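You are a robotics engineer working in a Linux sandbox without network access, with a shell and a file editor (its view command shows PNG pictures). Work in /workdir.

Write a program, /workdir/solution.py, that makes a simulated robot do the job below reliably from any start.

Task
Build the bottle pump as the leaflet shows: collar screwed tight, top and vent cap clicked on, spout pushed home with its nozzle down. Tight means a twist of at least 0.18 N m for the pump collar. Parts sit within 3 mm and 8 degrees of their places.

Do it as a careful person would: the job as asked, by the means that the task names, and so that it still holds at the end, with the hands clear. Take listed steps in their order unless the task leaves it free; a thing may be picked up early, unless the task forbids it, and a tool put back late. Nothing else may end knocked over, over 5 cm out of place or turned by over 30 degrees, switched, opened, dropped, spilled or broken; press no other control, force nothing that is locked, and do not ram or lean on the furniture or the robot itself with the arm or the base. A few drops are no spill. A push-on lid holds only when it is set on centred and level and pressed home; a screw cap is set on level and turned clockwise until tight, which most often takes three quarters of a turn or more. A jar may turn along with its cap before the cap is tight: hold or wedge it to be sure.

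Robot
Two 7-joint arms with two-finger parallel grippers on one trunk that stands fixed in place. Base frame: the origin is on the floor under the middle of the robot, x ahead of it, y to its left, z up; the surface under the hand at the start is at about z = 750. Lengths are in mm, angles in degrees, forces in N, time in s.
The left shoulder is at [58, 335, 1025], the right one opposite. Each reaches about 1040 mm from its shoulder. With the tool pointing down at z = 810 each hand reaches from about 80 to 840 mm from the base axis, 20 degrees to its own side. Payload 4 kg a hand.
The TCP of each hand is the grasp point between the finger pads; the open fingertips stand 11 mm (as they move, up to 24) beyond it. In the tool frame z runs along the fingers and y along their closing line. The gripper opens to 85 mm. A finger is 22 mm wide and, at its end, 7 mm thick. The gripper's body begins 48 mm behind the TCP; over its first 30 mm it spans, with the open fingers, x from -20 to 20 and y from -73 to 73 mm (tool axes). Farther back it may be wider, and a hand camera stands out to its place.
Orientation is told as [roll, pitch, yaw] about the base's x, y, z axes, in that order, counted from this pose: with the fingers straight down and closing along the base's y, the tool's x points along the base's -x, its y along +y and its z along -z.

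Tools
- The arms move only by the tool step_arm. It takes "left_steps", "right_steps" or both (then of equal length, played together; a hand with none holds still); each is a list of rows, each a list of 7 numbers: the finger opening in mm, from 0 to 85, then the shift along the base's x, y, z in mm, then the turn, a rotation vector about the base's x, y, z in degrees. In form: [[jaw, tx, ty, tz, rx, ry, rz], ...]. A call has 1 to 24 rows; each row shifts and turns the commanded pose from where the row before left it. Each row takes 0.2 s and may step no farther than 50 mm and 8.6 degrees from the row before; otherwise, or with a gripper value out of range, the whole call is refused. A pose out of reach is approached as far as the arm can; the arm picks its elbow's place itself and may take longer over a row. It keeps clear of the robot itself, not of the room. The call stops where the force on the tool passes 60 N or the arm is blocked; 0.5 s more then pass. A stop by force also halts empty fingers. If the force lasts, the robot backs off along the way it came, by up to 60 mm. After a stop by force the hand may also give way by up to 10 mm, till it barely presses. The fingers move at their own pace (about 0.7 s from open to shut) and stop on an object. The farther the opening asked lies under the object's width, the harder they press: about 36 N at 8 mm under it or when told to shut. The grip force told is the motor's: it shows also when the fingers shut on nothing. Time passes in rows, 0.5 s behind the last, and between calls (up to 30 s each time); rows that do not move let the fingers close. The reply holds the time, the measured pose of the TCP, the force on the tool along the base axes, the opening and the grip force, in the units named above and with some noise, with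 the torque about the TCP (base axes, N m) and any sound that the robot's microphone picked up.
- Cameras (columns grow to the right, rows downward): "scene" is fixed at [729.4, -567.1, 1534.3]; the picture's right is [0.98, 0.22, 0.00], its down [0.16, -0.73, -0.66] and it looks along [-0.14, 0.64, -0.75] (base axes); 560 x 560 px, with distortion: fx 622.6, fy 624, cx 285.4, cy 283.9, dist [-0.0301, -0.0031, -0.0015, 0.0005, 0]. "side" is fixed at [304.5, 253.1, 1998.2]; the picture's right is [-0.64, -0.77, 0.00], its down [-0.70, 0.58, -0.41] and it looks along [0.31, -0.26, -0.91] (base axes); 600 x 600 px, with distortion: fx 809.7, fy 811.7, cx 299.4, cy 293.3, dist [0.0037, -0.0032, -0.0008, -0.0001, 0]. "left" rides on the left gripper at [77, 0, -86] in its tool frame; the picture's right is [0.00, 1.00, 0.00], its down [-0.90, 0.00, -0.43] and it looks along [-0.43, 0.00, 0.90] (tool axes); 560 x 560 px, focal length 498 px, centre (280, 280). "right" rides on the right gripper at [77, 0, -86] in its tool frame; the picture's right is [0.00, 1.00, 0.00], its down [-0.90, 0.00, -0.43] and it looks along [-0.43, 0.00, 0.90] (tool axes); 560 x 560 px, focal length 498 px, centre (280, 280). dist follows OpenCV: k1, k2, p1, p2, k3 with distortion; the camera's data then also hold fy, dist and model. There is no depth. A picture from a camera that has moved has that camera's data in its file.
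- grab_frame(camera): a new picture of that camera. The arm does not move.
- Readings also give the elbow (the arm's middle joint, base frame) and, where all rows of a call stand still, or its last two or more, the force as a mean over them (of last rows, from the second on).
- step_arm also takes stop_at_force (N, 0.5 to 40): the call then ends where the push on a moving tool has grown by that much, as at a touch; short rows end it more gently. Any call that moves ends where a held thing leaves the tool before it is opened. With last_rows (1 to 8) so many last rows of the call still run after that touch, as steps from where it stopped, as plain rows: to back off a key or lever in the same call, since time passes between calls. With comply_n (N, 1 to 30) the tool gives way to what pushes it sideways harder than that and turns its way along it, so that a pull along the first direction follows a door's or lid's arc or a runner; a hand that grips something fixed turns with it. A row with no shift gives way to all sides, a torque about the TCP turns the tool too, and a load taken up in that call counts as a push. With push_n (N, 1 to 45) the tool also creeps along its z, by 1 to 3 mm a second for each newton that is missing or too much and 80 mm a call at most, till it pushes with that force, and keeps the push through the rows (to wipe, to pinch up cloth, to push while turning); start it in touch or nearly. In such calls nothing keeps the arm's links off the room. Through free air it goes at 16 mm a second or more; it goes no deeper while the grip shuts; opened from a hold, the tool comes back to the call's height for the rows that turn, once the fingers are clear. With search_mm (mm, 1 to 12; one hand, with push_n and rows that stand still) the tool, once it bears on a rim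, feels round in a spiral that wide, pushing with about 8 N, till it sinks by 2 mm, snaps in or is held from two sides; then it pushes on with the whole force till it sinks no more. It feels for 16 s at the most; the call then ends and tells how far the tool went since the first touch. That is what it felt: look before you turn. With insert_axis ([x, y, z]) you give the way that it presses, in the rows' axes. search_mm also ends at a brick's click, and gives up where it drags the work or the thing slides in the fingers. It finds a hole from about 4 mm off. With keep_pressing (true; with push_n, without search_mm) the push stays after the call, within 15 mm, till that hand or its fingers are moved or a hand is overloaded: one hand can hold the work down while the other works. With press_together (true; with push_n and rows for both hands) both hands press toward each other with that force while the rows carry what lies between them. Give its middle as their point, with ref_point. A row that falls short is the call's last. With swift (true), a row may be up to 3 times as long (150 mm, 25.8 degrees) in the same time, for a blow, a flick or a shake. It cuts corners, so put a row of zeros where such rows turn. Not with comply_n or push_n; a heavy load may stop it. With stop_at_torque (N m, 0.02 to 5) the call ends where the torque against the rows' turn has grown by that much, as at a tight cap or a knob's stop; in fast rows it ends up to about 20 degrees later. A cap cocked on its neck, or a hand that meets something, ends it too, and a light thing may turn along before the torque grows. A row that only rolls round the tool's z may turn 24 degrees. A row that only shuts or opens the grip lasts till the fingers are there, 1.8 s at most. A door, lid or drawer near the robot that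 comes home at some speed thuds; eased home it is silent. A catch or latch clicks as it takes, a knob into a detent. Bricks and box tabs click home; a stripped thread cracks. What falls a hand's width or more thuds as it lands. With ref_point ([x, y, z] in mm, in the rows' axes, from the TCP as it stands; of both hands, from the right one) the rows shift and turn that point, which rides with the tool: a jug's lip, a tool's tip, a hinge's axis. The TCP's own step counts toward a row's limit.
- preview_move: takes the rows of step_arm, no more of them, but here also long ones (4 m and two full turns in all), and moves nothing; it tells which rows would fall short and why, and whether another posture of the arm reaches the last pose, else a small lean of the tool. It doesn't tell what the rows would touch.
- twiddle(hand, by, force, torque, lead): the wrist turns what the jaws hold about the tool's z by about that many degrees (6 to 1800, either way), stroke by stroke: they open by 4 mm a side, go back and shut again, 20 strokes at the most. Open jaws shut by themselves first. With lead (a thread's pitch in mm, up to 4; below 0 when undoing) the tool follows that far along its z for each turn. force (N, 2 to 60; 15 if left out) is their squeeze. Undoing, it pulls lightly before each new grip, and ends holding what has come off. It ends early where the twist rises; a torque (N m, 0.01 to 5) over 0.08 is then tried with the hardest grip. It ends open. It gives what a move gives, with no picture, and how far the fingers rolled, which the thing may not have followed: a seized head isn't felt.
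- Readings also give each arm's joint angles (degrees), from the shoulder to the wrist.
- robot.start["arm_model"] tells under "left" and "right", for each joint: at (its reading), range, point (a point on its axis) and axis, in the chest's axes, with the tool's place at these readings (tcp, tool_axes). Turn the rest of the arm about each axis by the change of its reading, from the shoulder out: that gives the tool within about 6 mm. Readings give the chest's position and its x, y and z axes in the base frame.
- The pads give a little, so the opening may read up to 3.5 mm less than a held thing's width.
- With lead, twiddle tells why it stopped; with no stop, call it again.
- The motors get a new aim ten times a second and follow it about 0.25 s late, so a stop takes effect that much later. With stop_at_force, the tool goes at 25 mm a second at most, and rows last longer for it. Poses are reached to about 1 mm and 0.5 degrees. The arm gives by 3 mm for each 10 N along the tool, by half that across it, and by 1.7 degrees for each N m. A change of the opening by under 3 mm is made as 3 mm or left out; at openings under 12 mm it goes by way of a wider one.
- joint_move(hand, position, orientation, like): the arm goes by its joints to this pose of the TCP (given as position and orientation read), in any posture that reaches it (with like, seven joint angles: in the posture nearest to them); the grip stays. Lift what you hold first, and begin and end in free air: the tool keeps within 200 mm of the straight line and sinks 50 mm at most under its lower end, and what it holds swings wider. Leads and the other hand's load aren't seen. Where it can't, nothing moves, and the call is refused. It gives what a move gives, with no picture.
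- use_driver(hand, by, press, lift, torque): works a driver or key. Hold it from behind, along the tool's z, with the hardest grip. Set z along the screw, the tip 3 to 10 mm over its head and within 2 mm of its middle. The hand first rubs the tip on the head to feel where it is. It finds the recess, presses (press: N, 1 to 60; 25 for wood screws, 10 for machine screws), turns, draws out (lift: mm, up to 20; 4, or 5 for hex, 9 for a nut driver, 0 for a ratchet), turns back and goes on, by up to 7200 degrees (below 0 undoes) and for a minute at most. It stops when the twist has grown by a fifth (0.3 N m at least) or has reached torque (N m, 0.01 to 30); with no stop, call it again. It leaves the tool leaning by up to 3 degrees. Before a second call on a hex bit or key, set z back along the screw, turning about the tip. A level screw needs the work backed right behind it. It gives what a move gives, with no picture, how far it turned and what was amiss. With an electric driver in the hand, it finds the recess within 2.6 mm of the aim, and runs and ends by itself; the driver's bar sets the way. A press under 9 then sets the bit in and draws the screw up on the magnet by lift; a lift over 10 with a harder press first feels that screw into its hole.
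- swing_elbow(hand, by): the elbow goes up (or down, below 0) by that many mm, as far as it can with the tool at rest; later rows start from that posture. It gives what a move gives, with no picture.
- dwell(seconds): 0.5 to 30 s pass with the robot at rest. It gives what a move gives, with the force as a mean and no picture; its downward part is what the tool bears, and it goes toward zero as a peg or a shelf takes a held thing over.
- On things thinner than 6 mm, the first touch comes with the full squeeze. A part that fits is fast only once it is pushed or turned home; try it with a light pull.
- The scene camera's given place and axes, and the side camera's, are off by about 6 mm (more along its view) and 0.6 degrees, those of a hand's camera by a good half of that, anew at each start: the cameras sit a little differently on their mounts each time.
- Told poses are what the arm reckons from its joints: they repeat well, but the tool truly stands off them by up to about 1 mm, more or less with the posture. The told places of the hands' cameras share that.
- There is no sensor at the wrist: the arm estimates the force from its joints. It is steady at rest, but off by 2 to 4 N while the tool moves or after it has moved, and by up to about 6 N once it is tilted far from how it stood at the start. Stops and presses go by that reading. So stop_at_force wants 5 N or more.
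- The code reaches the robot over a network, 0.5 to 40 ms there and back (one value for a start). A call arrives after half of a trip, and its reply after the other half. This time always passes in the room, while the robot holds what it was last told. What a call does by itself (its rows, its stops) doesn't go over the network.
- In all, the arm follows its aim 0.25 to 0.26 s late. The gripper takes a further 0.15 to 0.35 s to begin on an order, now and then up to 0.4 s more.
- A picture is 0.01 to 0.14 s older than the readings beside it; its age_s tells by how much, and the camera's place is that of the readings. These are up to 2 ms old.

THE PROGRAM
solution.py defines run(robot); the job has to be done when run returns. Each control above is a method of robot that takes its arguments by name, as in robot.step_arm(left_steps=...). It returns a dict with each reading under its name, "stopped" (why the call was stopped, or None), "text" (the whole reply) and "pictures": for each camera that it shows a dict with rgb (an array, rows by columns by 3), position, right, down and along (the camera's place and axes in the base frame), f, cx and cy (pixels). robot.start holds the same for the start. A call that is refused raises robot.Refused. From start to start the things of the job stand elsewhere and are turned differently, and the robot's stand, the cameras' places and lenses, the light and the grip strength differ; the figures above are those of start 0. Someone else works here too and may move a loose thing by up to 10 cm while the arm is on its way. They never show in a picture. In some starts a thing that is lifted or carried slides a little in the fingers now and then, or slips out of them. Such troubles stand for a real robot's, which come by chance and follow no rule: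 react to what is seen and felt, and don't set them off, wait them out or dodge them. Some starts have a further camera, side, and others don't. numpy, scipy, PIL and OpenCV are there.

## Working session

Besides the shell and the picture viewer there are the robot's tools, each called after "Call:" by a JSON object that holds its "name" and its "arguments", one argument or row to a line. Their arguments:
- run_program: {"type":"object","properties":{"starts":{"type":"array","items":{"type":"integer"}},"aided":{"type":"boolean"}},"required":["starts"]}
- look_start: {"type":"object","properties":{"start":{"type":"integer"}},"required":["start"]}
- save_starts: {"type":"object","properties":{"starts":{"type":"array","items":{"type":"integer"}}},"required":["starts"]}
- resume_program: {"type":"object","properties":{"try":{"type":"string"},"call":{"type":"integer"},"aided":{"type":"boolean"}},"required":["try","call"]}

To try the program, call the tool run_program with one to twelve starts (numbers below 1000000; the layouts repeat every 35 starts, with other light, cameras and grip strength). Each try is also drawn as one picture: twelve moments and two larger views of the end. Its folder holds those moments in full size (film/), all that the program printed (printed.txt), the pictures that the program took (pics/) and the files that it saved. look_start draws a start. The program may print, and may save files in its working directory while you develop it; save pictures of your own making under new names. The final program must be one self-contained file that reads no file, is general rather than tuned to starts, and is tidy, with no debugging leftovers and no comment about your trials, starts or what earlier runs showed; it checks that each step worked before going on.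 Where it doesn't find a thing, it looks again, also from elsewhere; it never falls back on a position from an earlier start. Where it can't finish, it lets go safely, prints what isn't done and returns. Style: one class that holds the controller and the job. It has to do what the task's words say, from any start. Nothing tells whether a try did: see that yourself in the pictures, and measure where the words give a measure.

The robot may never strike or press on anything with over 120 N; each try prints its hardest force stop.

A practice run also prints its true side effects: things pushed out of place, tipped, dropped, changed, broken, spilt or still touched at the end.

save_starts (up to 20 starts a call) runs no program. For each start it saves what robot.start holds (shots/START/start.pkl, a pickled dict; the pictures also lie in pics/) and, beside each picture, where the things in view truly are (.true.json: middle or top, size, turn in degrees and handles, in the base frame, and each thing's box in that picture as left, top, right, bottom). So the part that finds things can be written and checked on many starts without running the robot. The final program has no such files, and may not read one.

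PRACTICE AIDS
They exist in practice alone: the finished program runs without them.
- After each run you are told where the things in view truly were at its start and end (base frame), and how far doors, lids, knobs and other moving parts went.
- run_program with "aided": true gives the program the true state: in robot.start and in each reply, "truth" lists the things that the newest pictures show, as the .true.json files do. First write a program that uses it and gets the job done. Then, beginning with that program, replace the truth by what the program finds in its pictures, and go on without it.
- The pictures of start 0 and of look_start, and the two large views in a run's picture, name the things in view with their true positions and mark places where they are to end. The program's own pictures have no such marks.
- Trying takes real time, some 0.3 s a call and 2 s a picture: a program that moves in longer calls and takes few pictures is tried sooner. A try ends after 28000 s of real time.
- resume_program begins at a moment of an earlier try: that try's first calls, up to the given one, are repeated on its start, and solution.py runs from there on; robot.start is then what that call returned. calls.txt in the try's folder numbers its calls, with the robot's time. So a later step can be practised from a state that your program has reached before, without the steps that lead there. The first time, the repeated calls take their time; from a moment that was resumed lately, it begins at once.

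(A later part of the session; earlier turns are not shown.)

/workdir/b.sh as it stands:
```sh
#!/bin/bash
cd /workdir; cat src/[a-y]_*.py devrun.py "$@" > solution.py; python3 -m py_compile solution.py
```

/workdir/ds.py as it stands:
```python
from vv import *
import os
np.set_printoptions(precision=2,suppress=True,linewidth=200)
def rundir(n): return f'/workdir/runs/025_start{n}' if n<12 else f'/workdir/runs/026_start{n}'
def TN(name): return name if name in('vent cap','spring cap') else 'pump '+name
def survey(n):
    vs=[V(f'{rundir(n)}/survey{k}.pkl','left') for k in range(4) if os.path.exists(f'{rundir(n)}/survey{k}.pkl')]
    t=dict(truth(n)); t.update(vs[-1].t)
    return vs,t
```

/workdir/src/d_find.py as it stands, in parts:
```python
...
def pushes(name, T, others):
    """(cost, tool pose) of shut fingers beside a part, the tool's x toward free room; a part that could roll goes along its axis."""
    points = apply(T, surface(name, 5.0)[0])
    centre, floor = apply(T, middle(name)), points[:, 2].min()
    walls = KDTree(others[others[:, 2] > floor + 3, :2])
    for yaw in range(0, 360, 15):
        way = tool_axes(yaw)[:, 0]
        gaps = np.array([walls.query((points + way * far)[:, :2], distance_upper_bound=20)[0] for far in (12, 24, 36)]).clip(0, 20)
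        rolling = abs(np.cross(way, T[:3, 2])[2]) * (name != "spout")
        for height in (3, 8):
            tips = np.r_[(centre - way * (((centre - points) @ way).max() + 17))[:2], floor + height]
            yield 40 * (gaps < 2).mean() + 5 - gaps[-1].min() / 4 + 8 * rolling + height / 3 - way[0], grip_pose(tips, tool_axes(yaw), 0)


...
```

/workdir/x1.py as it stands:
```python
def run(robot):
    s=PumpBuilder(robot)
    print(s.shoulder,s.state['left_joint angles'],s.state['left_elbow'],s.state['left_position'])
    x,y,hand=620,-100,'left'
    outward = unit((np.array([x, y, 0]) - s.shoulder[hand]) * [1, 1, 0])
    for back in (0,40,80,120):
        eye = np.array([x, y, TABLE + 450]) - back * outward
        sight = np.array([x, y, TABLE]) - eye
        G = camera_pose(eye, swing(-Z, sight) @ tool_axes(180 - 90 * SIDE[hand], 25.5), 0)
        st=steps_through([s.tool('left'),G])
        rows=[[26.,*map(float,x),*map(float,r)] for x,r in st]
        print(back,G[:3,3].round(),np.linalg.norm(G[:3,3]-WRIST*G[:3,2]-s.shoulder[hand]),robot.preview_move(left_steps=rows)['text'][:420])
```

View /workdir/v/a.png

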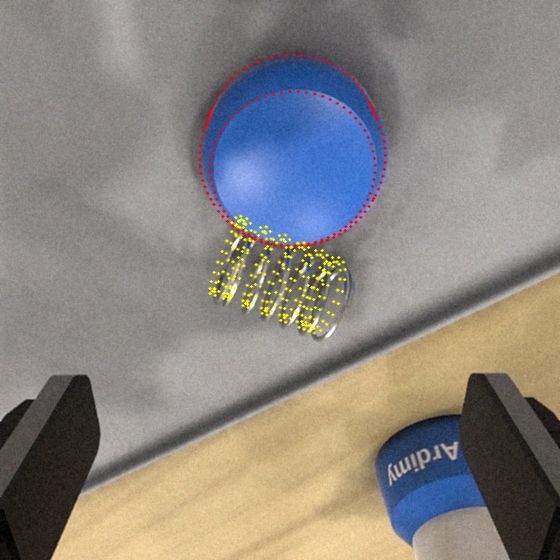

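```bash
cd /workdir; sed -i 's/walls = KDTree(others\[others\[:, 2\] > floor + 3, :2\])/walls = KDTree(others[others[:, 2] > floor + 7, :2])/' src/d_find.py; cp -r src src_bak7; ./py mkx3.py 2 5 7 8 && ./b.sh x3.py
```

```text
(no output)
```

Call:
{"name": "run_program", "arguments": {
  "starts": [13,17,19,20,21,22,23,24,2,5,7,8],
  "aided": true
}}

```text
start 13: the program ran to its end; ended at 966 s after 696 calls; force stops 0; side effects: none; picture: runs/040_start13/film.png
truly, at the start (base frame, mm): pump body middle [584.0, -33.0, 801.0], turned -173.0 degrees; pump valve middle [543.0, 142.0, 771.0], turned -2.0 degrees; pump spring middle [782.0, -13.0, 770.0], turned 79.0 degrees; spring cap middle [633.0, 165.0, 763.0], turned -90.0 degrees; pump bellows middle [694.0, -39.0, 784.0], turned 101.0 degrees; pump spout middle [694.0, 103.0, 764.0], turned 175.0 degrees; vent cap middle [504.0, 186.0, 759.0], turned -118.0 degrees; pump collar middle [653.0, -245.0, 764.0], turned 134.0 degrees; pump top middle [573.0, -141.0, 767.0], turned -44.0 degrees; pump kit tray middle [638.0, -40.0, 773.0], turned -90.0 degrees
truly, at the end (base frame, mm): pump body middle [428.0, 0.0, 796.0], turned 80.0 degrees; pump valve middle [428.0, 1.0, 844.0], turned -20.0 degrees; pump spring middle [428.0, 1.0, 848.0], turned 59.0 degrees; spring cap middle [428.0, 1.0, 870.0], turned -100.0 degrees; pump bellows middle [428.0, 2.0, 863.0], turned 111.0 degrees; pump spout middle [441.0, 80.0, 794.0], turned 81.0 degrees; pump collar middle [428.0, 2.0, 840.0], turned 154.0 degrees; pump top middle [428.0, 2.0, 896.0], turned -42.0 degrees
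[193 p28 245s] TROUBLE the spring has left the fingers
[560 p64 785s] TROUBLE the spout has left the fingers
[587 p68 822s] TROUBLE the spout has left the fingers
The pump is built.
sab None calls 696 pics 79 real 1168 cpu 172

start 17: the program ran to its end; ended at 715 s after 540 calls; force stops 0; side effects: none; picture: runs/040_start17/film.png
truly, at the start (base frame, mm): pump body middle [571.0, 75.0, 801.0], turned 105.0 degrees; pump valve middle [574.0, 276.0, 771.0], turned -134.0 degrees; pump spring middle [619.0, 313.0, 775.0], turned 6.0 degrees; spring cap middle [709.0, 29.0, 763.0], turned -116.0 degrees; pump bellows middle [783.0, 346.0, 781.0], turned -12.0 degrees; pump spout middle [708.0, 320.0, 781.0], turned -90.0 degrees; vent cap middle [534.0, 197.0, 764.0], turned 96.0 degrees; pump collar middle [722.0, 126.0, 764.0], turned -13.0 degrees; pump top middle [605.0, -53.0, 767.0], turned 50.0 degrees; pump kit tray middle [638.0, 160.0, 773.0], turned -90.0 degrees
truly, at the end (base frame, mm): pump body middle [433.0, 1.0, 796.0], turned 83.0 degrees; pump valve middle [433.0, 2.0, 844.0], turned 179.0 degrees; pump spring middle [433.0, 2.0, 848.0], turned -39.0 degrees; spring cap middle [434.0, 2.0, 870.0], turned -123.0 degrees; pump bellows middle [433.0, 2.0, 863.0], turned -60.0 degrees; pump spout middle [443.0, 81.0, 794.0], turned 83.0 degrees; vent cap middle [428.0, -42.0, 817.0], turned -180.0 degrees; pump collar middle [433.0, 2.0, 840.0], turned -53.0 degrees; pump top middle [433.0, 2.0, 896.0], turned 40.0 degrees; pump kit tray middle [638.0, 160.0, 773.0], turned -90.0 degrees
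[235 p32 286s] TROUBLE the fingers missed the spring cap
The pump is built.
sab None calls 540 pics 59 real 921 cpu 96

start 19: the program ran to its end; ended at 1368 s after 1048 calls; force stops 0; side effects: none; picture: runs/040_start19/film.png
truly, at the start (base frame, mm): pump body middle [555.0, 127.0, 801.0], turned 13.0 degrees; pump valve middle [521.0, 432.0, 766.0], turned -143.0 degrees; pump spring middle [682.0, -33.0, 775.0], turned -90.0 degrees; spring cap middle [639.0, 205.0, 763.0], turned 131.0 degrees; pump bellows middle [577.0, 37.0, 784.0], turned -8.0 degrees; pump spout middle [715.0, 359.0, 761.0], turned -65.0 degrees; vent cap middle [623.0, 391.0, 764.0], turned -118.0 degrees; pump collar middle [681.0, 138.0, 764.0], turned 178.0 degrees; pump top middle [531.0, -44.0, 767.0], turned -92.0 degrees; pump kit tray middle [597.0, 154.0, 773.0], turned -92.0 degrees
truly, at the end (base frame, mm): pump body middle [370.0, -3.0, 796.0], turned 86.0 degrees; pump valve middle [370.0, -1.0, 844.0], turned 155.0 degrees; pump spring middle [370.0, -2.0, 848.0], turned -66.0 degrees; spring cap middle [371.0, -2.0, 870.0], turned 106.0 degrees; pump bellows middle [370.0, -2.0, 863.0], turned -23.0 degrees; pump spout middle [376.0, 78.0, 794.0], turned 86.0 degrees; vent cap middle [367.0, -45.0, 817.0], turned -119.0 degrees; pump collar middle [370.0, -1.0, 840.0], turned 134.0 degrees; pump top middle [370.0, -2.0, 896.0], turned -89.0 degrees; pump kit tray middle [597.0, 154.0, 773.0], turned -92.0 degrees
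[835 p64 1101s] TROUBLE the spout does not hold with its nozzle down
The pump is built.
sab None calls 1048 pics 71 real 1513 cpu 141

start 20: the program ran to its end; ended at 770 s after 551 calls; force stops 0; side effects: none; picture: runs/040_start20/film.png
truly, at the start (base frame, mm): pump body middle [560.0, 68.0, 801.0], turned -52.0 degrees; pump valve middle [583.0, 238.0, 771.0], turned -16.0 degrees; pump spring middle [694.0, 215.0, 775.0], turned -1.0 degrees; spring cap middle [694.0, 277.0, 763.0], turned 138.0 degrees; pump bellows middle [719.0, 91.0, 784.0], turned -138.0 degrees; pump spout middle [739.0, 209.0, 781.0], turned -100.0 degrees; vent cap middle [559.0, 165.0, 764.0], turned -82.0 degrees; pump collar middle [664.0, -148.0, 764.0], turned -100.0 degrees; pump top middle [587.0, -62.0, 767.0], turned -123.0 degrees; pump kit tray middle [641.0, 64.0, 773.0], turned -100.0 degrees
truly, at the end (base frame, mm): pump body middle [411.0, 1.0, 796.0], turned 83.0 degrees; pump valve middle [411.0, 3.0, 844.0], turned -42.0 degrees; pump spring middle [412.0, 2.0, 848.0], turned -31.0 degrees; spring cap middle [412.0, 3.0, 870.0], turned 93.0 degrees; pump bellows middle [411.0, 3.0, 863.0], turned -166.0 degrees; pump spout middle [421.0, 82.0, 794.0], turned 83.0 degrees; vent cap middle [406.0, -41.0, 817.0], turned 13.0 degrees; pump collar middle [411.0, 3.0, 840.0], turned -88.0 degrees; pump top middle [411.0, 3.0, 896.0], turned -138.0 degrees
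The pump is built.
sab None calls 551 pics 59 real 975 cpu 115

start 21: the program ran to its end; ended at 745 s after 540 calls; force stops 0; side effects: none; picture: runs/040_start21/film.png
truly, at the start (base frame, mm): pump body middle [526.0, 164.0, 801.0], turned 4.0 degrees; pump valve middle [623.0, 385.0, 766.0], turned 30.0 degrees; pump spring middle [647.0, 228.0, 775.0], turned -134.0 degrees; spring cap middle [645.0, 170.0, 763.0], turned -104.0 degrees; pump bellows middle [666.0, 109.0, 784.0], turned -75.0 degrees; pump spout middle [739.0, 118.0, 759.0], turned 98.0 degrees; vent cap middle [482.0, 257.0, 764.0], turned -18.0 degrees; pump collar middle [614.0, -30.0, 764.0], turned 92.0 degrees; pump top middle [502.0, 49.0, 767.0], turned -96.0 degrees; pump kit tray middle [588.0, 110.0, 773.0], turned -90.0 degrees
truly, at the end (base frame, mm): pump body middle [371.0, -1.0, 796.0], turned 85.0 degrees; pump valve middle [372.0, 1.0, 844.0], turned -16.0 degrees; pump spring middle [372.0, 1.0, 848.0], turned 120.0 degrees; spring cap middle [372.0, 1.0, 870.0], turned -141.0 degrees; pump bellows middle [372.0, 1.0, 863.0], turned -108.0 degrees; pump spout middle [379.0, 81.0, 794.0], turned 84.0 degrees; vent cap middle [367.0, -43.0, 817.0], turned 70.0 degrees; pump collar middle [372.0, 1.0, 840.0], turned 67.0 degrees; pump top middle [372.0, 1.0, 896.0], turned -121.0 degrees; pump kit tray middle [588.0, 110.0, 773.0], turned -90.0 degrees
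The pump is built.
sab None calls 540 pics 57 real 1000 cpu 119

start 22: the program ran to its end; ended at 880 s after 625 calls; force stops 0; side effects: none; picture: runs/040_start22/film.png
truly, at the start (base frame, mm): pump body middle [562.0, 58.0, 801.0], turned -16.0 degrees; pump valve middle [453.0, 129.0, 766.0], turned 143.0 degrees; pump spring middle [729.0, 121.0, 770.0], turned 174.0 degrees; spring cap middle [736.0, 273.0, 758.0], turned -19.0 degrees; pump bellows middle [574.0, 214.0, 784.0], turned -56.0 degrees; pump spout middle [538.0, 352.0, 764.0], turned 27.0 degrees; vent cap middle [483.0, 327.0, 764.0], turned 47.0 degrees; pump collar middle [648.0, -45.0, 764.0], turned -90.0 degrees; pump top middle [559.0, -40.0, 767.0], turned -81.0 degrees; pump kit tray middle [588.0, 160.0, 773.0], turned -90.0 degrees
truly, at the end (base frame, mm): pump body middle [370.0, -1.0, 796.0], turned 85.0 degrees; pump valve middle [370.0, 0.0, 844.0], turned 121.0 degrees; pump spring middle [369.0, 1.0, 848.0], turned -100.0 degrees; spring cap middle [369.0, 1.0, 870.0], turned -73.0 degrees; pump bellows middle [370.0, 1.0, 863.0], turned -91.0 degrees; pump spout middle [378.0, 80.0, 794.0], turned 84.0 degrees; vent cap middle [366.0, -43.0, 817.0], turned 162.0 degrees; pump collar middle [370.0, 1.0, 840.0], turned -114.0 degrees; pump top middle [370.0, 1.0, 896.0], turned -96.0 degrees; pump kit tray middle [588.0, 160.0, 773.0], turned -90.0 degrees
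[197 p28 273s] TROUBLE the spring has left the fingers
[223 p32 300s] TROUBLE the spring has left the fingers
The pump is built.
sab None calls 625 pics 68 real 1129 cpu 162

start 23: the program ran to its end; ended at 804 s after 579 calls; force stops 0; side effects: none; picture: runs/040_start23/film.png
truly, at the start (base frame, mm): pump body middle [608.0, -86.0, 801.0], turned 75.0 degrees; pump valve middle [651.0, 234.0, 771.0], turned -22.0 degrees; pump spring middle [715.0, 54.0, 775.0], turned 144.0 degrees; spring cap middle [833.0, 164.0, 758.0], turned -105.0 degrees; pump bellows middle [712.0, -35.0, 784.0], turned 51.0 degrees; pump spout middle [637.0, 198.0, 764.0], turned 3.0 degrees; vent cap middle [580.0, 155.0, 764.0], turned -56.0 degrees; pump collar middle [736.0, -188.0, 764.0], turned 101.0 degrees; pump top middle [628.0, -215.0, 767.0], turned -91.0 degrees; pump kit tray middle [688.0, 10.0, 773.0], turned -90.0 degrees
truly, at the end (base frame, mm): pump body middle [435.0, 1.0, 796.0], turned 85.0 degrees; pump valve middle [435.0, 2.0, 844.0], turned -52.0 degrees; pump spring middle [436.0, 3.0, 848.0], turned 133.0 degrees; spring cap middle [435.0, 2.0, 870.0], turned -131.0 degrees; pump bellows middle [435.0, 3.0, 863.0], turned 34.0 degrees; pump spout middle [442.0, 82.0, 794.0], turned 85.0 degrees; vent cap middle [431.0, -41.0, 817.0], turned 86.0 degrees; pump collar middle [435.0, 2.0, 840.0], turned 111.0 degrees; pump top middle [435.0, 3.0, 896.0], turned -106.0 degrees
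The pump is built.
sab None calls 579 pics 58 real 995 cpu 124

start 24: the program ran to its end; ended at 5932 s after 4617 calls; force stops 0; side effects: none; picture: runs/040_start24/film.png
truly, at the start (base frame, mm): pump body middle [591.0, -28.0, 801.0], turned 86.0 degrees; pump valve middle [576.0, 196.0, 771.0], turned -69.0 degrees; pump spring middle [647.0, 64.0, 775.0], turned -34.0 degrees; spring cap middle [785.0, 57.0, 758.0], turned -36.0 degrees; pump bellows middle [708.0, -40.0, 784.0], turned -90.0 degrees; pump spout middle [709.0, 170.0, 767.0], turned 14.0 degrees; vent cap middle [576.0, 94.0, 764.0], turned -141.0 degrees; pump collar middle [675.0, -131.0, 764.0], turned -89.0 degrees; pump top middle [550.0, -145.0, 767.0], turned 172.0 degrees; pump kit tray middle [638.0, 60.0, 773.0], turned -90.0 degrees
truly, at the end (base frame, mm): pump body middle [446.0, -9.0, 796.0], turned 86.0 degrees; pump valve middle [446.0, -8.0, 844.0], turned -98.0 degrees; pump spring middle [446.0, -8.0, 848.0], turned -46.0 degrees; spring cap middle [445.0, -9.0, 870.0], turned -38.0 degrees; pump bellows middle [446.0, -8.0, 863.0], turned -104.0 degrees; pump spout middle [452.0, 73.0, 794.0], turned 86.0 degrees; vent cap middle [443.0, -52.0, 817.0], turned -19.0 degrees; pump collar middle [446.0, -8.0, 840.0], turned -81.0 degrees; pump top middle [446.0, -8.0, 896.0], turned 152.0 degrees
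[876 p67 1216s] TROUBLE the spout does not hold with its nozzle down
[1293 p78 1739s] TROUBLE the spout does not hold with its nozzle down
[1733 p89 2289s] TROUBLE the spout does not hold with its nozzle down
[2155 p100 2824s] TROUBLE the spout does not hold with its nozzle down
[2567 p111 3341s] TROUBLE the spout does not hold with its nozzle down
[2961 p122 3836s] TROUBLE the spout does not hold with its nozzle down
[3369 p133 4350s] TROUBLE the spout does not hold with its nozzle down
[3797 p144 4894s] TROUBLE the spout does not hold with its nozzle down
[4189 p155 5386s] TROUBLE the spout does not hold with its nozzle down
[4611 p166 5922s] TROUBLE the spout does not hold with its nozzle down
Stopped because the spout does not hold with its nozzle down. Not done: push the spout home, nozzle down.
sab None calls 4617 pics 166 real 6677 cpu 363

start 2: the program ran to its end; ended at 1676 s after 1350 calls; force stops 0; side effects: none; picture: runs/040_start2/film.png
truly, at the start (base frame, mm): pump body middle [581.0, -53.0, 801.0], turned 49.0 degrees; pump valve middle [594.0, 113.0, 771.0], turned -25.0 degrees; pump spring middle [726.0, 16.0, 775.0], turned -93.0 degrees; spring cap middle [690.0, 230.0, 763.0], turned 156.0 degrees; pump bellows middle [669.0, 155.0, 784.0], turned -62.0 degrees; pump spout middle [791.0, 235.0, 760.0], turned -117.0 degrees; vent cap middle [506.0, 49.0, 759.0], turned -20.0 degrees; pump collar middle [697.0, -213.0, 764.0], turned -163.0 degrees; pump top middle [565.0, -173.0, 767.0], turned -47.0 degrees
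truly, at the end (base frame, mm): pump body middle [430.0, -1.0, 796.0], turned 86.0 degrees; pump valve middle [430.0, 0.0, 844.0], turned -21.0 degrees; pump spring middle [430.0, 0.0, 848.0], turned 139.0 degrees; spring cap middle [431.0, 0.0, 870.0], turned 126.0 degrees; pump bellows middle [430.0, 0.0, 863.0], turned -84.0 degrees; pump spout middle [791.0, 235.0, 760.0], turned -117.0 degrees; vent cap middle [427.0, -44.0, 817.0], turned 150.0 degrees; pump collar middle [566.0, -155.0, 780.0], turned 47.0 degrees; pump top middle [565.0, -174.0, 767.0], turned -47.0 degrees
[572 p86 723s] TROUBLE the collar is nowhere to be seen
[656 p106 823s] TROUBLE the collar is nowhere to be seen
[740 p126 921s] TROUBLE the collar is nowhere to be seen
[828 p146 1028s] TROUBLE the collar is nowhere to be seen
[912 p166 1128s] TROUBLE the collar is nowhere to be seen
[1000 p187 1240s] TROUBLE the collar is nowhere to be seen
[1086 p207 1345s] TROUBLE the collar is nowhere to be seen
[1170 p227 1448s] TROUBLE the collar is nowhere to be seen
[1262 p249 1568s] TROUBLE the collar is nowhere to be seen
[1348 p269 1670s] TROUBLE the collar is nowhere to be seen
Stopped because the collar is nowhere to be seen. Not done: put the collar on; screw the collar tight; click the top on; push the spout home, nozzle down.
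sab 2 calls 1350 pics 269 real 1451 cpu 400

start 5: the program ran to its end; ended at 1624 s after 1166 calls; force stops 0; side effects: none; picture: runs/040_start5/film.png
truly, at the start (base frame, mm): pump body middle [642.0, 77.0, 801.0], turned -24.0 degrees; pump valve middle [630.0, 243.0, 771.0], turned 80.0 degrees; pump spring middle [847.0, 188.0, 770.0], turned 74.0 degrees; spring cap middle [681.0, 229.0, 763.0], turned -60.0 degrees; pump bellows middle [757.0, 109.0, 784.0], turned 171.0 degrees; pump spout middle [758.0, 270.0, 781.0], turned -90.0 degrees; vent cap middle [581.0, 182.0, 764.0], turned -137.0 degrees; pump collar middle [719.0, -66.0, 764.0], turned 155.0 degrees; pump top middle [609.0, -119.0, 767.0], turned -32.0 degrees
truly, at the end (base frame, mm): pump body middle [431.0, -1.0, 796.0], turned 78.0 degrees; pump valve middle [431.0, 1.0, 844.0], turned -170.0 degrees; pump spring middle [430.0, 1.0, 848.0], turned 35.0 degrees; spring cap middle [430.0, 0.0, 870.0], turned 147.0 degrees; pump bellows middle [430.0, 1.0, 863.0], turned 165.0 degrees; pump spout middle [448.0, 79.0, 794.0], turned 78.0 degrees; vent cap middle [421.0, -42.0, 817.0], turned 64.0 degrees; pump collar middle [431.0, 1.0, 840.0], turned -179.0 degrees; pump top middle [430.0, 1.0, 896.0], turned -9.0 degrees
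[149 p24 213s] TROUBLE the vent cap has left the fingers
[218 p33 290s] TROUBLE dropped
[350 p52 454s] TROUBLE the valve has left the fingers
[917 p114 1300s] TROUBLE the top has left the fingers
[998 p124 1418s] TROUBLE the top has left the fingers
The pump is built.
sab 5 calls 1166 pics 143 real 1596 cpu 364

start 7: the program ran to its end; ended at 1303 s after 919 calls; force stops 0; side effects: none; picture: runs/040_start7/film.png
truly, at the start (base frame, mm): pump body middle [551.0, 71.0, 801.0], turned -95.0 degrees; pump valve middle [567.0, 145.0, 771.0], turned 47.0 degrees; pump spring middle [595.0, 224.0, 775.0], turned -136.0 degrees; spring cap middle [685.0, 62.0, 764.0], turned -132.0 degrees; pump bellows middle [656.0, 1.0, 784.0], turned 80.0 degrees; pump spout middle [636.0, 189.0, 764.0], turned -27.0 degrees; vent cap middle [506.0, 363.0, 759.0], turned 43.0 degrees; pump collar middle [606.0, -78.0, 764.0], turned -38.0 degrees; pump top middle [513.0, -28.0, 767.0], turned 109.0 degrees; pump kit tray middle [581.0, 67.0, 773.0], turned -95.0 degrees
truly, at the end (base frame, mm): pump body middle [349.0, -1.0, 796.0], turned 83.0 degrees; pump valve middle [349.0, 1.0, 844.0], turned 23.0 degrees; pump spring middle [350.0, 1.0, 848.0], turned 57.0 degrees; spring cap middle [349.0, 0.0, 870.0], turned -119.0 degrees; pump bellows middle [349.0, 0.0, 863.0], turned 27.0 degrees; pump spout middle [359.0, 80.0, 794.0], turned 83.0 degrees; vent cap middle [344.0, -43.0, 817.0], turned -99.0 degrees; pump collar middle [349.0, 0.0, 840.0], turned -63.0 degrees; pump top middle [349.0, 0.0, 896.0], turned 27.0 degrees
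[64 p11 87s] TROUBLE the body did not stand still for the camera
[225 p35 296s] TROUBLE dropped
The pump is built.
sab 7 calls 919 pics 109 real 1389 cpu 268

start 8: the program ran to its end; ended at 1435 s after 1036 calls; force stops 0; side effects: none; picture: runs/040_start8/film.png
truly, at the start (base frame, mm): pump body middle [623.0, 117.0, 801.0], turned -71.0 degrees; pump valve middle [659.0, 298.0, 771.0], turned 169.0 degrees; pump spring middle [709.0, 383.0, 775.0], turned -150.0 degrees; spring cap middle [792.0, 194.0, 764.0], turned 137.0 degrees; pump bellows middle [726.0, 178.0, 784.0], turned 110.0 degrees; pump spout middle [809.0, 287.0, 761.0], turned -64.0 degrees; vent cap middle [660.0, 248.0, 764.0], turned 177.0 degrees; pump collar middle [770.0, -47.0, 764.0], turned 127.0 degrees; pump top middle [650.0, -40.0, 767.0], turned -94.0 degrees; pump kit tray middle [688.0, 160.0, 773.0], turned -90.0 degrees
truly, at the end (base frame, mm): pump body middle [426.0, -1.0, 796.0], turned 85.0 degrees; pump valve middle [425.0, 1.0, 844.0], turned 115.0 degrees; pump spring middle [425.0, 0.0, 848.0], turned -66.0 degrees; spring cap middle [425.0, 1.0, 870.0], turned 127.0 degrees; pump bellows middle [425.0, 1.0, 863.0], turned 95.0 degrees; pump spout middle [432.0, 80.0, 794.0], turned 85.0 degrees; vent cap middle [422.0, -43.0, 817.0], turned -75.0 degrees; pump collar middle [426.0, 1.0, 840.0], turned -152.0 degrees; pump top middle [425.0, 1.0, 896.0], turned -121.0 degrees
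[590 p79 776s] TROUBLE the left arm has no way to where it is needed
[591 p79 776s] TROUBLE the left arm has no way to where it is needed
[592 p79 776s] TROUBLE the left arm has no way to where it is needed
[925 p107 1288s] TROUBLE the spout has left the fingers
The pump is built.
sab 8 calls 1036 pics 118 real 1403 cpu 260
```

```bash
cd /workdir; ./lg 040 24 'STEP push' | head -90
```

```text
[519 p53 773s] STEP push the spout home, nozzle down
[520 p53 773s] choose left cost 3.3 gap 4.9 yaw -166 tilt 9
[524 p54 781s] inspect spout 0.51 err [0.7 -0. -1.2] tilt 89/93
[528 p55 783s] inspect spout 0.42 err [0.8 -0. 0. ] tilt 93/93
[528 p55 783s] both spout err [0.7 0. -0.4] tilt 93/93
[529 p55 783s] choose left cost 3.4 gap 5.6 yaw -166 tilt 5
[533 p55 791s] grip spout 11.10 13.70 short 0.2
[535 p55 792s] choose left cost 1.8 gap 16.1 yaw -97 tilt 2
[540 p56 801s] load spout 0.63 [-1.5 1.4 -0. ] err [0.7 -1.2 -0.8] tilt 95/97
[540 p56 801s] pump body 0.69 err [1.8 0. 0.2] tilt 0/0
[544 p57 808s] load spout 0.62 [-0.3 -0.1 -0.2] err [0.6 -1.3 -1. ] tilt 95/97
[549 p57 813s] plug [-17.4 -0.2 -0.2] [0.4 0.3 -0.3]
[553 p58 816s] pump body 0.69 err [1.8 -0. 0.2] tilt 0/0
[553 p58 816s] spout spout 0.65 [-16.4 0.5 0.6] roll 99.0 err [0.7 -0.1 2.6] tilt 99/90
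[564 p59 830s] pump body 0.68 err [1.1 -0.2 0.2] tilt 0/0
[564 p59 830s] spout spout 0.69 [-16.9 0.2 0.3] roll 24.1 err [1.3 -0.6 0.2] tilt 24/24
[575 p60 842s] pump body 0.67 err [1.1 -0.2 0.2] tilt 0/0
[575 p60 842s] spout spout 0.71 [-16.4 -0.2 1.4] roll 0.3 err [0.9 -0.5 -0.6] tilt 5/3
[581 p60 849s] bear -15 -15.00 -5.00
[582 p60 851s] bear -15 -12.01 -10.00
[583 p60 852s] bear -15 -9.79 -15.00
[584 p60 853s] bear -15 -6.85 -19.80
[585 p60 855s] bear -15 -5.09 -23.36
[586 p60 856s] bear -15 -2.75 -25.29
[587 p60 857s] bear -15 -2.15 -26.79
[588 p60 859s] bear -15 -1.74 -28.01
[589 p60 860s] bear -15 -1.52 -29.07
[590 p60 861s] bear -15 -1.54 -30.15
[591 p60 863s] bear -15 -1.45 -31.16
[592 p60 864s] bear -15 -1.32 -32.09
[593 p60 865s] bear -15 -1.11 -32.86
[594 p60 867s] bear -15 -1.11 -33.64
[595 p60 868s] bear -15 -1.11 -34.42
[596 p60 869s] bear -15 -1.21 -35.26
[597 p60 871s] bear -12 1.88 1.32
[598 p60 872s] bear -12 1.67 2.49
[599 p60 873s] bear -12 0.19 2.62
[599 p60 873s] bear 0 12.19 5.00
[600 p60 875s] bear 0 7.97 10.00
[601 p60 876s] bear 0 3.75 12.63
[602 p60 877s] bear 0 1.28 13.52
[603 p60 879s] bear 0 -0.36 13.27
[608 p61 883s] pump body 0.74 err [1.7 -0.4 0.2] tilt 0/0
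[608 p61 883s] spout spout 0.70 [-24. -0.1 0.6] roll -0.2 err [1.2 -0.3 -0.2] tilt 3/2
[614 p61 890s] bear -15 -15.00 -5.00
[615 p61 891s] bear -15 -11.74 -10.00
[616 p61 892s] bear -15 -7.68 -15.00
[617 p61 894s] bear -15 -3.93 -17.75
[618 p61 895s] bear -15 -2.68 -19.62
[619 p61 896s] bear -15 -2.37 -21.28
[620 p61 898s] bear -15 -2.47 -23.01
[621 p61 899s] bear -15 -2.37 -24.67
[622 p61 900s] bear -15 -1.97 -26.05
[623 p61 902s] bear -15 -2.18 -27.58
[624 p61 903s] bear -15 -1.88 -28.89
[625 p61 904s] bear -15 -2.05 -30.33
[626 p61 906s] bear -15 -2.07 -31.78
[627 p61 907s] bear -15 -1.75 -33.00
[628 p61 908s] bear -15 -1.13 -33.80
[629 p61 910s] bear -15 -1.35 -34.75
[630 p61 911s] bear -12 2.37 1.66
[631 p61 912s] bear -12 1.57 2.76
[632 p61 914s] bear -12 1.06 3.50
[633 p61 915s] bear -12 -0.55 3.12
[633 p61 915s] bear 0 11.45 5.00
[634 p61 916s] bear 0 6.80 9.76
[635 p61 918s] bear 0 2.72 11.66
[636 p61 919s] bear 0 1.83 12.94
[637 p61 920s] bear 0 0.93 13.59
[642 p62 924s] pump body 0.75 err [1.6 -0.8 0.2] tilt 0/0
[642 p62 924s] spout spout 0.68 [-25.5 0.2 -0. ] roll 0.5 err [0.4 -0.4 2. ] tilt 1/2
[648 p62 931s] bear -15 -15.00 -5.00
[649 p62 932s] bear -15 -10.79 -10.00
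[650 p62 934s] bear -15 -6.07 -14.25
[651 p62 935s] bear -15 -1.97 -15.63
[652 p62 936s] bear -15 -1.49 -16.67
[653 p62 938s] bear -15 -1.35 -17.62
[654 p62 939s] bear -15 -0.87 -18.23
[654 p62 939s] bear 0 14.13 5.00
[655 p62 940s] bear 0 10.95 10.00
[656 p62 942s] bear 0 6.80 14.76
[657 p62 943s] bear 0 3.90 17.49
[658 p62 944s] bear 0 0.39 17.76
[658 p62 944s] bear 5 5.39 3.77
[659 p62 946s] bear 5 6.34 8.21
[660 p62 947s] bear 5 5.72 12.21
[660 p62 947s] bear -12 -11.28 -5.00
[661 p62 948s] bear -12 -10.85 -10.00
[662 p62 950s] bear -12 -10.92 -15.00
[663 p62 951s] bear -12 -6.57 -19.60
```

```bash
cd /workdir; ./lg 040 19 'STEP push' | grep -v bear | head -60
```

```text
[473 p50 657s] STEP push the spout home, nozzle down
[474 p50 657s] choose left cost 4.8 gap 5.3 yaw 116 tilt 4
[478 p51 667s] inspect spout 0.49 err [-0.8 1.9 -0.6] tilt 62/62
[482 p52 669s] inspect spout 0.42 err [-0.8 1.6 0.2] tilt 62/62
[482 p52 669s] both spout err [-0.8 1.7 0. ] tilt 63/62
[483 p52 669s] choose left cost 4.9 gap 4.9 yaw 115 tilt 6
[487 p52 678s] grip spout 11.20 14.50 short 0.1
[489 p52 679s] choose left cost 1.9 gap 25.2 yaw -96 tilt 2
[495 p53 691s] load spout 0.68 [1.3 -1. 0.2] err [-1.4 0.1 0.2] tilt 60/61
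[495 p53 691s] pump body 0.69 err [-0.4 0.9 0.2] tilt 0/0
[499 p54 698s] load spout 0.69 [-0.1 0.5 -0.8] err [-0.3 -0.5 0.1] tilt 60/61
[504 p54 703s] plug [-17. -0.5 0.2] [-0.5 0.8 0. ]
[508 p55 706s] pump body 0.76 err [-0.2 0.8 0.2] tilt 0/0
[508 p55 706s] spout spout 0.72 [-16.5 -0.3 0.7] roll 61.4 err [-1.1 -0.4 -0.5] tilt 61/60
[519 p56 719s] pump body 0.75 err [-0.6 0.8 0.2] tilt 0/0
[519 p56 719s] spout spout 0.75 [-17.1 0.3 1. ] roll -0.1 err [-1.6 0.5 -0.5] tilt 4/3
[554 p57 761s] pump body 0.81 err [-0.5 0.5 0.2] tilt 0/0
[554 p57 761s] spout spout 0.70 [-25.4 -0.2 0.6] roll -0.3 err [-0.9 -0.1 1.8] tilt 1/2
[596 p58 812s] pump body 0.79 err [-0.8 0.5 0.2] tilt 0/0
[596 p58 812s] spout spout 0.73 [-25.4 0.1 -0.3] roll -0.1 err [-1.1 -0.2 -0.1] tilt 2/2
[629 p59 851s] pump body 0.83 err [-0.8 1.1 0.2] tilt 0/0
[629 p59 851s] spout spout 0.71 [-25.4 -0.3 0.4] roll -0.3 err [-0.8 -0.3 2. ] tilt 0/2
[662 p60 891s] pump body 0.80 err [-0.9 1.3 0.2] tilt 0/0
[662 p60 891s] spout spout 0.70 [-25.4 -0.1 0.4] roll -0.3 err [-0.7 -0.2 1.7] tilt 1/2
[693 p61 928s] pump body 0.79 err [-0.9 0.6 0.2] tilt 0/0
[693 p61 928s] spout spout 0.73 [-25. -0.1 0.5] roll -0.2 err [-1.1 -0.1 -0.3] tilt 3/2
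[734 p62 978s] pump body 0.80 err [-0.7 1.1 0.2] tilt 0/0
[734 p62 978s] spout spout 0.72 [-25.5 0.2 0.7] roll -0.3 err [-0.7 0.4 1.7] tilt 1/2
[766 p63 1016s] pump body 0.80 err [-0.6 1.1 0.2] tilt 0/0
[766 p63 1016s] spout spout 0.73 [-24.7 -0.4 0.3] roll -0.2 err [-0.4 -0.2 -0. ] tilt 2/2
[805 p64 1064s] pump body 0.80 err [-0.7 1.1 0.2] tilt 0/0
[805 p64 1064s] spout spout 0.73 [-25.2 0. -0.2] roll -0.2 err [-1.2 0.6 0.1] tilt 2/2
[835 p64 1101s] TROUBLE the spout does not hold with its nozzle down
[844 p65 1111s] pump body 0.78 err [-0.5 0.9 0.2] tilt 0/0
[844 p65 1111s] spout spout 0.74 [-25. -0.3 1. ] roll -0.1 err [-1.2 0.1 -0.2] tilt 3/2
[848 p65 1121s] steady 17.90 [-48.7, 94.4, -62.7, 132.3, -33.2, -3.8, 144.9]
[851 p66 1123s] pump body 0.79 err [-0.2 1.3 0.2] tilt 0/0
[851 p66 1123s] spout spout 0.72 [-25.3 0.2 -0.1] roll -0.5 err [-0.6 0.5 -0.1] tilt 2/2
[888 p67 1169s] pump body 0.82 err [-0.8 0.1 0.2] tilt 0/0
[888 p67 1169s] spout spout 0.73 [-23.7 -0.2 0.2] roll -0.5 err [-0.9 -0.1 0.1] tilt 2/2
[931 p68 1221s] pump body 0.81 err [-0.5 0.8 0.2] tilt 0/0
[931 p68 1221s] spout spout 0.74 [-23.1 0.1 0. ] roll -0.1 err [-0.5 -0.5 -0.5] tilt 1/2
[974 p69 1274s] pump body 0.84 err [-0.2 0.3 0.2] tilt 0/0
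[974 p69 1274s] spout spout 0.74 [-24.8 -0.4 0.6] roll -0.3 err [-0.9 0.2 -0.3] tilt 2/2
[1015 p70 1324s] pump body 0.80 err [-0.8 1.1 0.2] tilt 0/0
[1015 p70 1324s] spout spout 0.71 [-25.5 0.1 0.9] roll -0.3 err [-0.8 0.5 1.6] tilt 1/2
[1042 p71 1356s] pump body 0.80 err [-0.6 1. 0.2] tilt 0/0
[1042 p71 1356s] spout spout 0.68 [-25.5 0. 0.6] roll -0.2 err [-1.1 0.4 1.5] tilt 1/2
```

```bash
cd /workdir; for s in 13 17 20 21 22 23 5 7 8 19; do echo "== $s $(grep -h 'grip spout' runs/040_start$s/log.txt | tail -1| cut -d']' -f2) | $(grep -h 'grip bellows' runs/040_start$s/log.txt | tail -1| cut -d']' -f2)"; ./lg 040 $s 'STEP push' | grep -e bear -e heard -e 'spout spout' | awk '{ if ($4=="bear") { if ($5!=last) printf "\n   want %s:",$5; last=$5; printf " %.0f@%.0f",$5-$6,$7 } else {printf "\n %s",$0; last=""} }' | cut -c1-170 | head -$([ $s = 19 ] && echo 30 || echo 14); echo; done; grep -c heard runs/040_start24/log.txt; grep heard runs/040_start{24,20}/log.txt
```

```text
== 13  grip spout 11.50 24.60 short -0.8 |  grip bellows 41.00 22.60 short 0.3

 [560 p64 785s] heard thud
 [634 p76 886s] spout spout 0.74 [-16.2 -0.2 0.6] roll 97.5 err [-0.7 0.4 2.2] tilt 97/90
 [645 p77 901s] spout spout 0.77 [-16.1 -0.1 -0. ] roll 15.3 err [-1.6 -0.3 0. ] tilt 15/15
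 [656 p78 913s] spout spout 0.76 [-15.5 -0.4 0.8] roll -0.2 err [-1.6 -0.3 -0.2] tilt 5/4
   want -15: 0@-5 -2@-10 -4@-15 -6@-20 -10@-23 -13@-25 -14@-26 -15@-26
   want 0: -15@5 -12@10 -7@15 -3@17 0@17
   want 5: 0@3 3@5 4@5
   want -12: 4@-5 0@-10 -3@-15 -7@-19 -10@-20 -11@-21
   want 0: -11@5 -9@10 -4@13 -2@14 -1@15 1@14
 [690 p79 954s] spout spout 0.74 [-25.6 0.1 0.7] roll -0.1 err [-1.8 -0.1 1.3] tilt 1/2

== 17  grip spout 11.80 24.00 short -0.2 |  grip bellows 41.10 20.00 short 0.3

 [500 p58 662s] spout spout 0.76 [-16.9 -0.3 1. ] roll -0.3 err [0.1 -0.5 -0.5] tilt 4/3
   want -15: 0@-5 -2@-10 -5@-15 -8@-20 -10@-24 -12@-26 -13@-27 -15@-26
   want 0: -15@5 -13@10 -8@15 -4@18 -2@19 1@18
   want 5: 1@3 3@5 5@5
   want -12: 5@-5 1@-10 -3@-15 -8@-18 -10@-20 -11@-20
   want 0: -11@5 -9@10 -5@13 -2@15 -0@15
 [534 p59 703s] spout spout 0.73 [-25.5 -0.1 -0. ] roll -0.2 err [-0.9 -1.5 -0.4] tilt 2/2

== 20  grip spout 11.50 29.80 short 0.7 |  grip bellows 42.00 43.10 short 0.6

 [507 p58 712s] spout spout 0.69 [-19.4 0.5 0.1] roll -0.2 err [-0.3 -2.3 2.7] tilt 0/3
   want -15: 0@-5 -2@-10 -4@-15 -6@-20 -9@-24 -14@-25 -14@-26 -15@-26
   want 0: -15@5 -13@10 -7@15 -4@17 -1@18 -1@18
   want 5: -1@4 3@5 4@6
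   want -12: 4@-5 1@-10 -4@-15 -6@-19 -10@-20 -11@-21 -12@-21
   want 0: -12@5 -10@10 -5@14 -2@15 -1@16 1@16 1@15 -0@15
 [545 p59 758s] spout spout 0.68 [-25.6 -0.4 0.1] roll -0.8 err [-0.3 -0.5 -0.6] tilt 3/2

== 21  grip spout 9.70 13.60 short 0.5 |  grip bellows 42.00 19.90 short 0.3

 [478 p54 664s] spout spout 0.71 [-16.4 0.2 -0.5] roll 104.4 err [0.9 1.6 1.3] tilt 104/105
 [489 p55 678s] spout spout 0.74 [-16.4 -0.1 1.2] roll 30.8 err [-0.1 1.1 0.5] tilt 31/30
 [500 p56 690s] spout spout 0.74 [-17.4 0.3 0.3] roll -0.5 err [0.4 0.4 -0.5] tilt 4/4
   want -15: 0@-5 -2@-10 -4@-15 -9@-19 -13@-21 -14@-22
   want 0: -14@5 -11@10 -5@14 -2@15 1@14 1@13
   want 5: 1@3 3@5 5@4
   want -12: 5@-5 -1@-10 -4@-15 -10@-16 -11@-17 -12@-17
   want 0: -12@5 -9@10 -4@12 -1@13 1@13
 [532 p57 729s] spout spout 0.72 [-25.3 -0.1 0.6] roll -0.2 err [0.1 0.3 1.9] tilt 0/2

== 22  grip spout 11.50 13.60 short 0.2 |  grip bellows 41.20 21.80 short 0.2

 [560 p65 796s] spout spout 0.72 [-16.3 -0.4 -0.8] roll 98.2 err [-0.2 0.9 0.1] tilt 98/100
 [571 p66 810s] spout spout 0.77 [-15.9 0.3 0.7] roll 26.7 err [-0.4 -0.2 -0.4] tilt 27/26
 [582 p67 822s] spout spout 0.78 [-15.5 0.3 1.5] roll -0.5 err [-0.5 0.3 0.2] tilt 5/4
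   want -15: 0@-5 -3@-10 -7@-15 -8@-20 -11@-23 -12@-25 -13@-26 -14@-27 -14@-28
   want 0: -14@5 -9@10 -6@14 -4@17 1@16
   want 5: 1@3 4@3
   want -12: 4@-5 -1@-10 -5@-15 -10@-16 -11@-17 -13@-17
   want 0: -13@5 -8@10 -4@13 -1@13 1@13 1@12 -1@13 -1@14 1@13
 [619 p68 868s] spout spout 0.75 [-24.9 -0.4 0.8] roll -0.6 err [-0.6 0.4 -0.2] tilt 3/2

== 23  grip spout 11.80 28.80 short -0.0 |  grip bellows 41.40 30.70 short 0.0

 [515 p55 723s] spout spout 0.70 [-17.3 -0.1 0.2] roll 97.5 err [1.3 -0. 2.1] tilt 97/90
 [526 p56 737s] spout spout 0.75 [-16.7 0.4 0.4] roll 17.5 err [0.5 -0.9 -0.7] tilt 18/17
 [537 p57 749s] spout spout 0.72 [-16.4 -0.1 1.1] roll -0.4 err [1.2 -0.6 -0.6] tilt 5/3
   want -15: 0@-5 -2@-10 -4@-15 -7@-20 -9@-24 -13@-26 -14@-27
   want 0: -14@5 -12@10 -8@15 -4@18 -1@18
   want 5: -1@4 3@5 4@6 5@6
   want -12: 5@-5 3@-10 -1@-15 -5@-20 -9@-22 -10@-23 -12@-24
   want 0: -12@5 -9@10 -5@13 -3@16 -2@17 -1@18 0@18
 [573 p58 793s] spout spout 0.72 [-25.2 0. 0.3] roll -0.1 err [1.6 -0.6 -0.5] tilt 3/2

== 5  grip spout 11.20 25.60 short 0.0 |  grip bellows 42.00 33.10 short 0.3

 [1107 p140 1548s] spout spout 0.72 [-17.6 -0.4 0.6] roll -97.7 err [-1.2 -0. 2.5] tilt 98/89
 [1118 p141 1561s] spout spout 0.76 [-18.7 0.2 0.2] roll -18.8 err [-0.9 -0. -0.5] tilt 19/18
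 [1129 p142 1574s] spout spout 0.77 [-18. -0.4 0.8] roll -0.6 err [-0.7 -0.4 -0.5] tilt 4/3
   want -15: 0@-5 -3@-10 -5@-15 -8@-20 -11@-23 -14@-23
   want 0: -14@5 -11@10 -9@15 -4@18 1@17 1@16
   want 5: 1@3 3@5 4@5
   want -12: 4@-5 1@-10 -4@-15 -7@-19 -10@-20 -11@-21
   want 0: -11@5 -9@10 -5@14 -1@14
 [1160 p143 1611s] spout spout 0.76 [-25.1 -0.1 0.9] roll -0.5 err [-1.3 -1. -0.5] tilt 3/2

== 7  grip spout 11.20 26.30 short 0.5 |  grip bellows 41.20 37.90 short -0.1

 [860 p106 1226s] spout spout 0.65 [-18.1 -0.5 -0.5] roll 88.2 err [-1.2 0.1 0.1] tilt 88/90
 [871 p107 1241s] spout spout 0.66 [-18.6 0.1 -0. ] roll 17.7 err [-1.2 -0.2 -0.6] tilt 18/18
 [882 p108 1254s] spout spout 0.69 [-18.7 0.1 0.5] roll -0.6 err [-0.7 -0.3 -0.6] tilt 4/3
   want -15: 0@-5 -2@-10 -5@-15 -8@-20 -13@-22 -15@-22
   want 0: -15@5 -12@10 -6@14 -1@15 1@14 1@13 -1@14 -1@15
   want 5: -1@4 4@5
   want -12: 4@-5 -1@-10 -6@-14 -10@-16 -11@-16
   want 0: -11@5 -9@10 -3@12 -0@12
 [913 p109 1291s] spout spout 0.70 [-25.4 -0.3 0.6] roll -0.4 err [-0.4 -1. -0.4] tilt 3/2

== 8  grip spout 11.60 27.80 short -0.1 |  grip bellows 41.60 24.90 short 0.0

 [977 p115 1358s] spout spout 0.68 [-17.4 -0.3 0.3] roll -97.2 err [-1.4 -0.3 2.1] tilt 97/90
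 [988 p116 1371s] spout spout 0.71 [-17.9 -0.4 0.5] roll -20.5 err [-0.4 -0.6 -0.6] tilt 21/20
 [999 p117 1384s] spout spout 0.70 [-17.8 -0.5 0.6] roll -0.3 err [-1.3 -1.2 -0.7] tilt 4/3
   want -15: 0@-5 -2@-10 -6@-15 -8@-20 -10@-23 -14@-24
   want 0: -14@5 -13@10 -8@15 -3@17 0@17
   want 5: 0@3 4@4
   want -12: 4@-5 0@-10 -3@-15 -9@-17 -11@-18 -11@-19 -12@-19
   want 0: -12@5 -11@10 -6@14 -1@15 -0@15
 [1030 p118 1422s] spout spout 0.69 [-25.6 0. 1. ] roll -0.1 err [-0.5 -0.5 1.2] tilt 2/2

== 19  grip spout 11.20 14.50 short 0.1 |  grip bellows 41.60 21.10 short 0.0

 [508 p55 706s] spout spout 0.72 [-16.5 -0.3 0.7] roll 61.4 err [-1.1 -0.4 -0.5] tilt 61/60
 [519 p56 719s] spout spout 0.75 [-17.1 0.3 1. ] roll -0.1 err [-1.6 0.5 -0.5] tilt 4/3
   want -15: 0@-5 -1@-10 -4@-15 -6@-20 -11@-23 -13@-25 -13@-26 -14@-27 -14@-27 -14@-28
   want 0: -14@5 -11@10 -7@15 -0@15
   want 5: -0@4 2@5 4@6 1@9 -1@13
   want -12: -1@-5 0@-10 -1@-15 -6@-19 -10@-21 -12@-21
   want 0: -12@5 -8@10 -4@13 -0@13
 [554 p57 761s] spout spout 0.70 [-25.4 -0.2 0.6] roll -0.3 err [-0.9 -0.1 1.8] tilt 1/2
   want -15: 0@-5 -5@-10 -9@-14 -12@-16 -13@-18 -13@-19 -13@-20 -14@-21 -14@-22 -14@-23 -14@-24 -14@-25 -14@-26 -14@-27 -14@-27 -14@-28
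   want 0: -14@5 -9@10 -5@13 -1@14 -1@15 -1@15
   want 5: -1@4 1@7 1@10 1@12
   want -12: 1@-5 1@-10 -2@-15 -5@-20 -10@-21 -11@-22
   want 0: -11@5 -9@10 -5@14 0@14
 [596 p58 812s] spout spout 0.73 [-25.4 0.1 -0.3] roll -0.1 err [-1.1 -0.2 -0.1] tilt 2/2
   want -15: 0@-5 -5@-10 -9@-14 -11@-17 -13@-18 -13@-19 -13@-21 -13@-22 -13@-23 -13@-24 -14@-25 -13@-26 -14@-27 -14@-28 -14@-29 -14@-30
   want -12: -14@2 -14@3 -12@3
   want 0: -12@5 -9@10 -5@13 -2@15 0@15
 [629 p59 851s] spout spout 0.71 [-25.4 -0.3 0.4] roll -0.3 err [-0.8 -0.3 2. ] tilt 0/2
   want -15: 0@-5 -5@-10 -9@-14 -12@-16 -14@-17 -14@-18 -14@-18
   want 0: -14@5 -11@10 -6@14 -2@16 -1@16
   want 5: -1@4 -1@8 -1@12
   want -12: -1@-5 0@-10 -1@-15 -7@-19 -9@-21 -11@-22 -12@-22
   want 0: -12@5 -9@10 -4@13 -1@13 -1@14
 [662 p60 891s] spout spout 0.70 [-25.4 -0.1 0.4] roll -0.3 err [-0.7 -0.2 1.7] tilt 1/2
   want -15: 0@-5 -4@-10 -9@-14 -13@-15 -14@-16 -14@-17 -14@-17
   want 0: -14@5 -11@10 -7@15 -1@15
   want 5: -1@4 2@6 -1@10 -0@14
   want -12: -0@-5 -1@-10 -2@-15 -5@-20 -10@-22 -11@-22
   want 0: -11@5 -7@10 -4@13 -0@13

2
runs/040_start24/log.txt:[119 p19 165s]    heard snap
runs/040_start24/log.txt:[513 p52 768s]    heard snap
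runs/040_start20/log.txt:[132 p23 190s]    heard snap
runs/040_start20/log.txt:[462 p52 662s]    heard snap
```

```bash
cd /workdir; wc -l x1.py x2.py xlib.py mkplaces.py; cat x2.py | cut -c1-200 | head -30; cat mkplaces.py | head -20; sed -n '572,582p' runs/040_start24/calls.txt | cut -c1-160; sed -n '516,522p' runs/040_start19/calls.txt | cut -c1-160
```

```text
  12 x1.py
  22 x2.py
  78 xlib.py
   9 mkplaces.py
 121 total
class Sab(Dev):
    def __init__(s,robot):
        super().__init__(robot); s.done=set(); s.turns=1+int(robot.start['left_position'][0])%2
    def put_on(s,name):
        if name not in s.done:
            s.done.add(name); turns=1 if name in('spring',) else s.turns
            note('SABOTAGE',name,turns)
            try:
                for k in range(turns):
                    for _ in range(3):
                        if name in s.missing: s.search(name)
                        hand,goal,_=s.plan_grasp(name,HANDS)
                        if s.inspect(hand,name,goal): break
                    s.places[name]=flipped(name,s.places[name])
                    s.grasp(name,*s.plan_grasp(name,HANDS)); s.lay_aside()
                    s.places[name]=flipped(name,s.places[name]); s.strays.add(name)
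                s.missing.add(name)
            finally: note('SABOTAGE over')
        return super().put_on(name)
def run(robot):
    global _S
    _S=Sab(robot); t=time.time(); _S.build(); print('calls',_S.ncall,'pics',_S.npic,'real %.0f cpu %.0f'%(time.time()-t,time.process_time()))
from ds import *
import sys
cv2.setNumThreads(1)
for n in map(int,sys.argv[1:]):
    vs,t=survey(n); pl=find_furniture(vs)
    for name in PARTS:
        m,T=find_part(vs,make_grid(*WORKSPACE,2.5),name,attitudes(name,False),pl)
        c=np.array(t[TN(name)]['centre']); T=shifted(T,c-apply(T,middle(name))) if name!='body' else shifted(T,(c-apply(T,middle(name)))*[1,1,0]); pl[name]=T
    pickle.dump(pl,open(f'v/places{n}.pkl','wb'))
572 840.3 s step_arm
573 841.5 s step_arm
574 842.3 s step_arm
575 842.3 s grab_frame
576 844.5 s preview_move
577 844.6 s preview_move
578 845.8 s step_arm
579 846.9 s step_arm
580 848.3 s step_arm
581 849.4 s step_arm
582 850.7 s step_arm
516 716.6 s step_arm
517 718.0 s step_arm
518 718.7 s step_arm
519 718.8 s grab_frame
520 720.9 s preview_move
521 720.9 s preview_move
522 722.3 s step_arm
```

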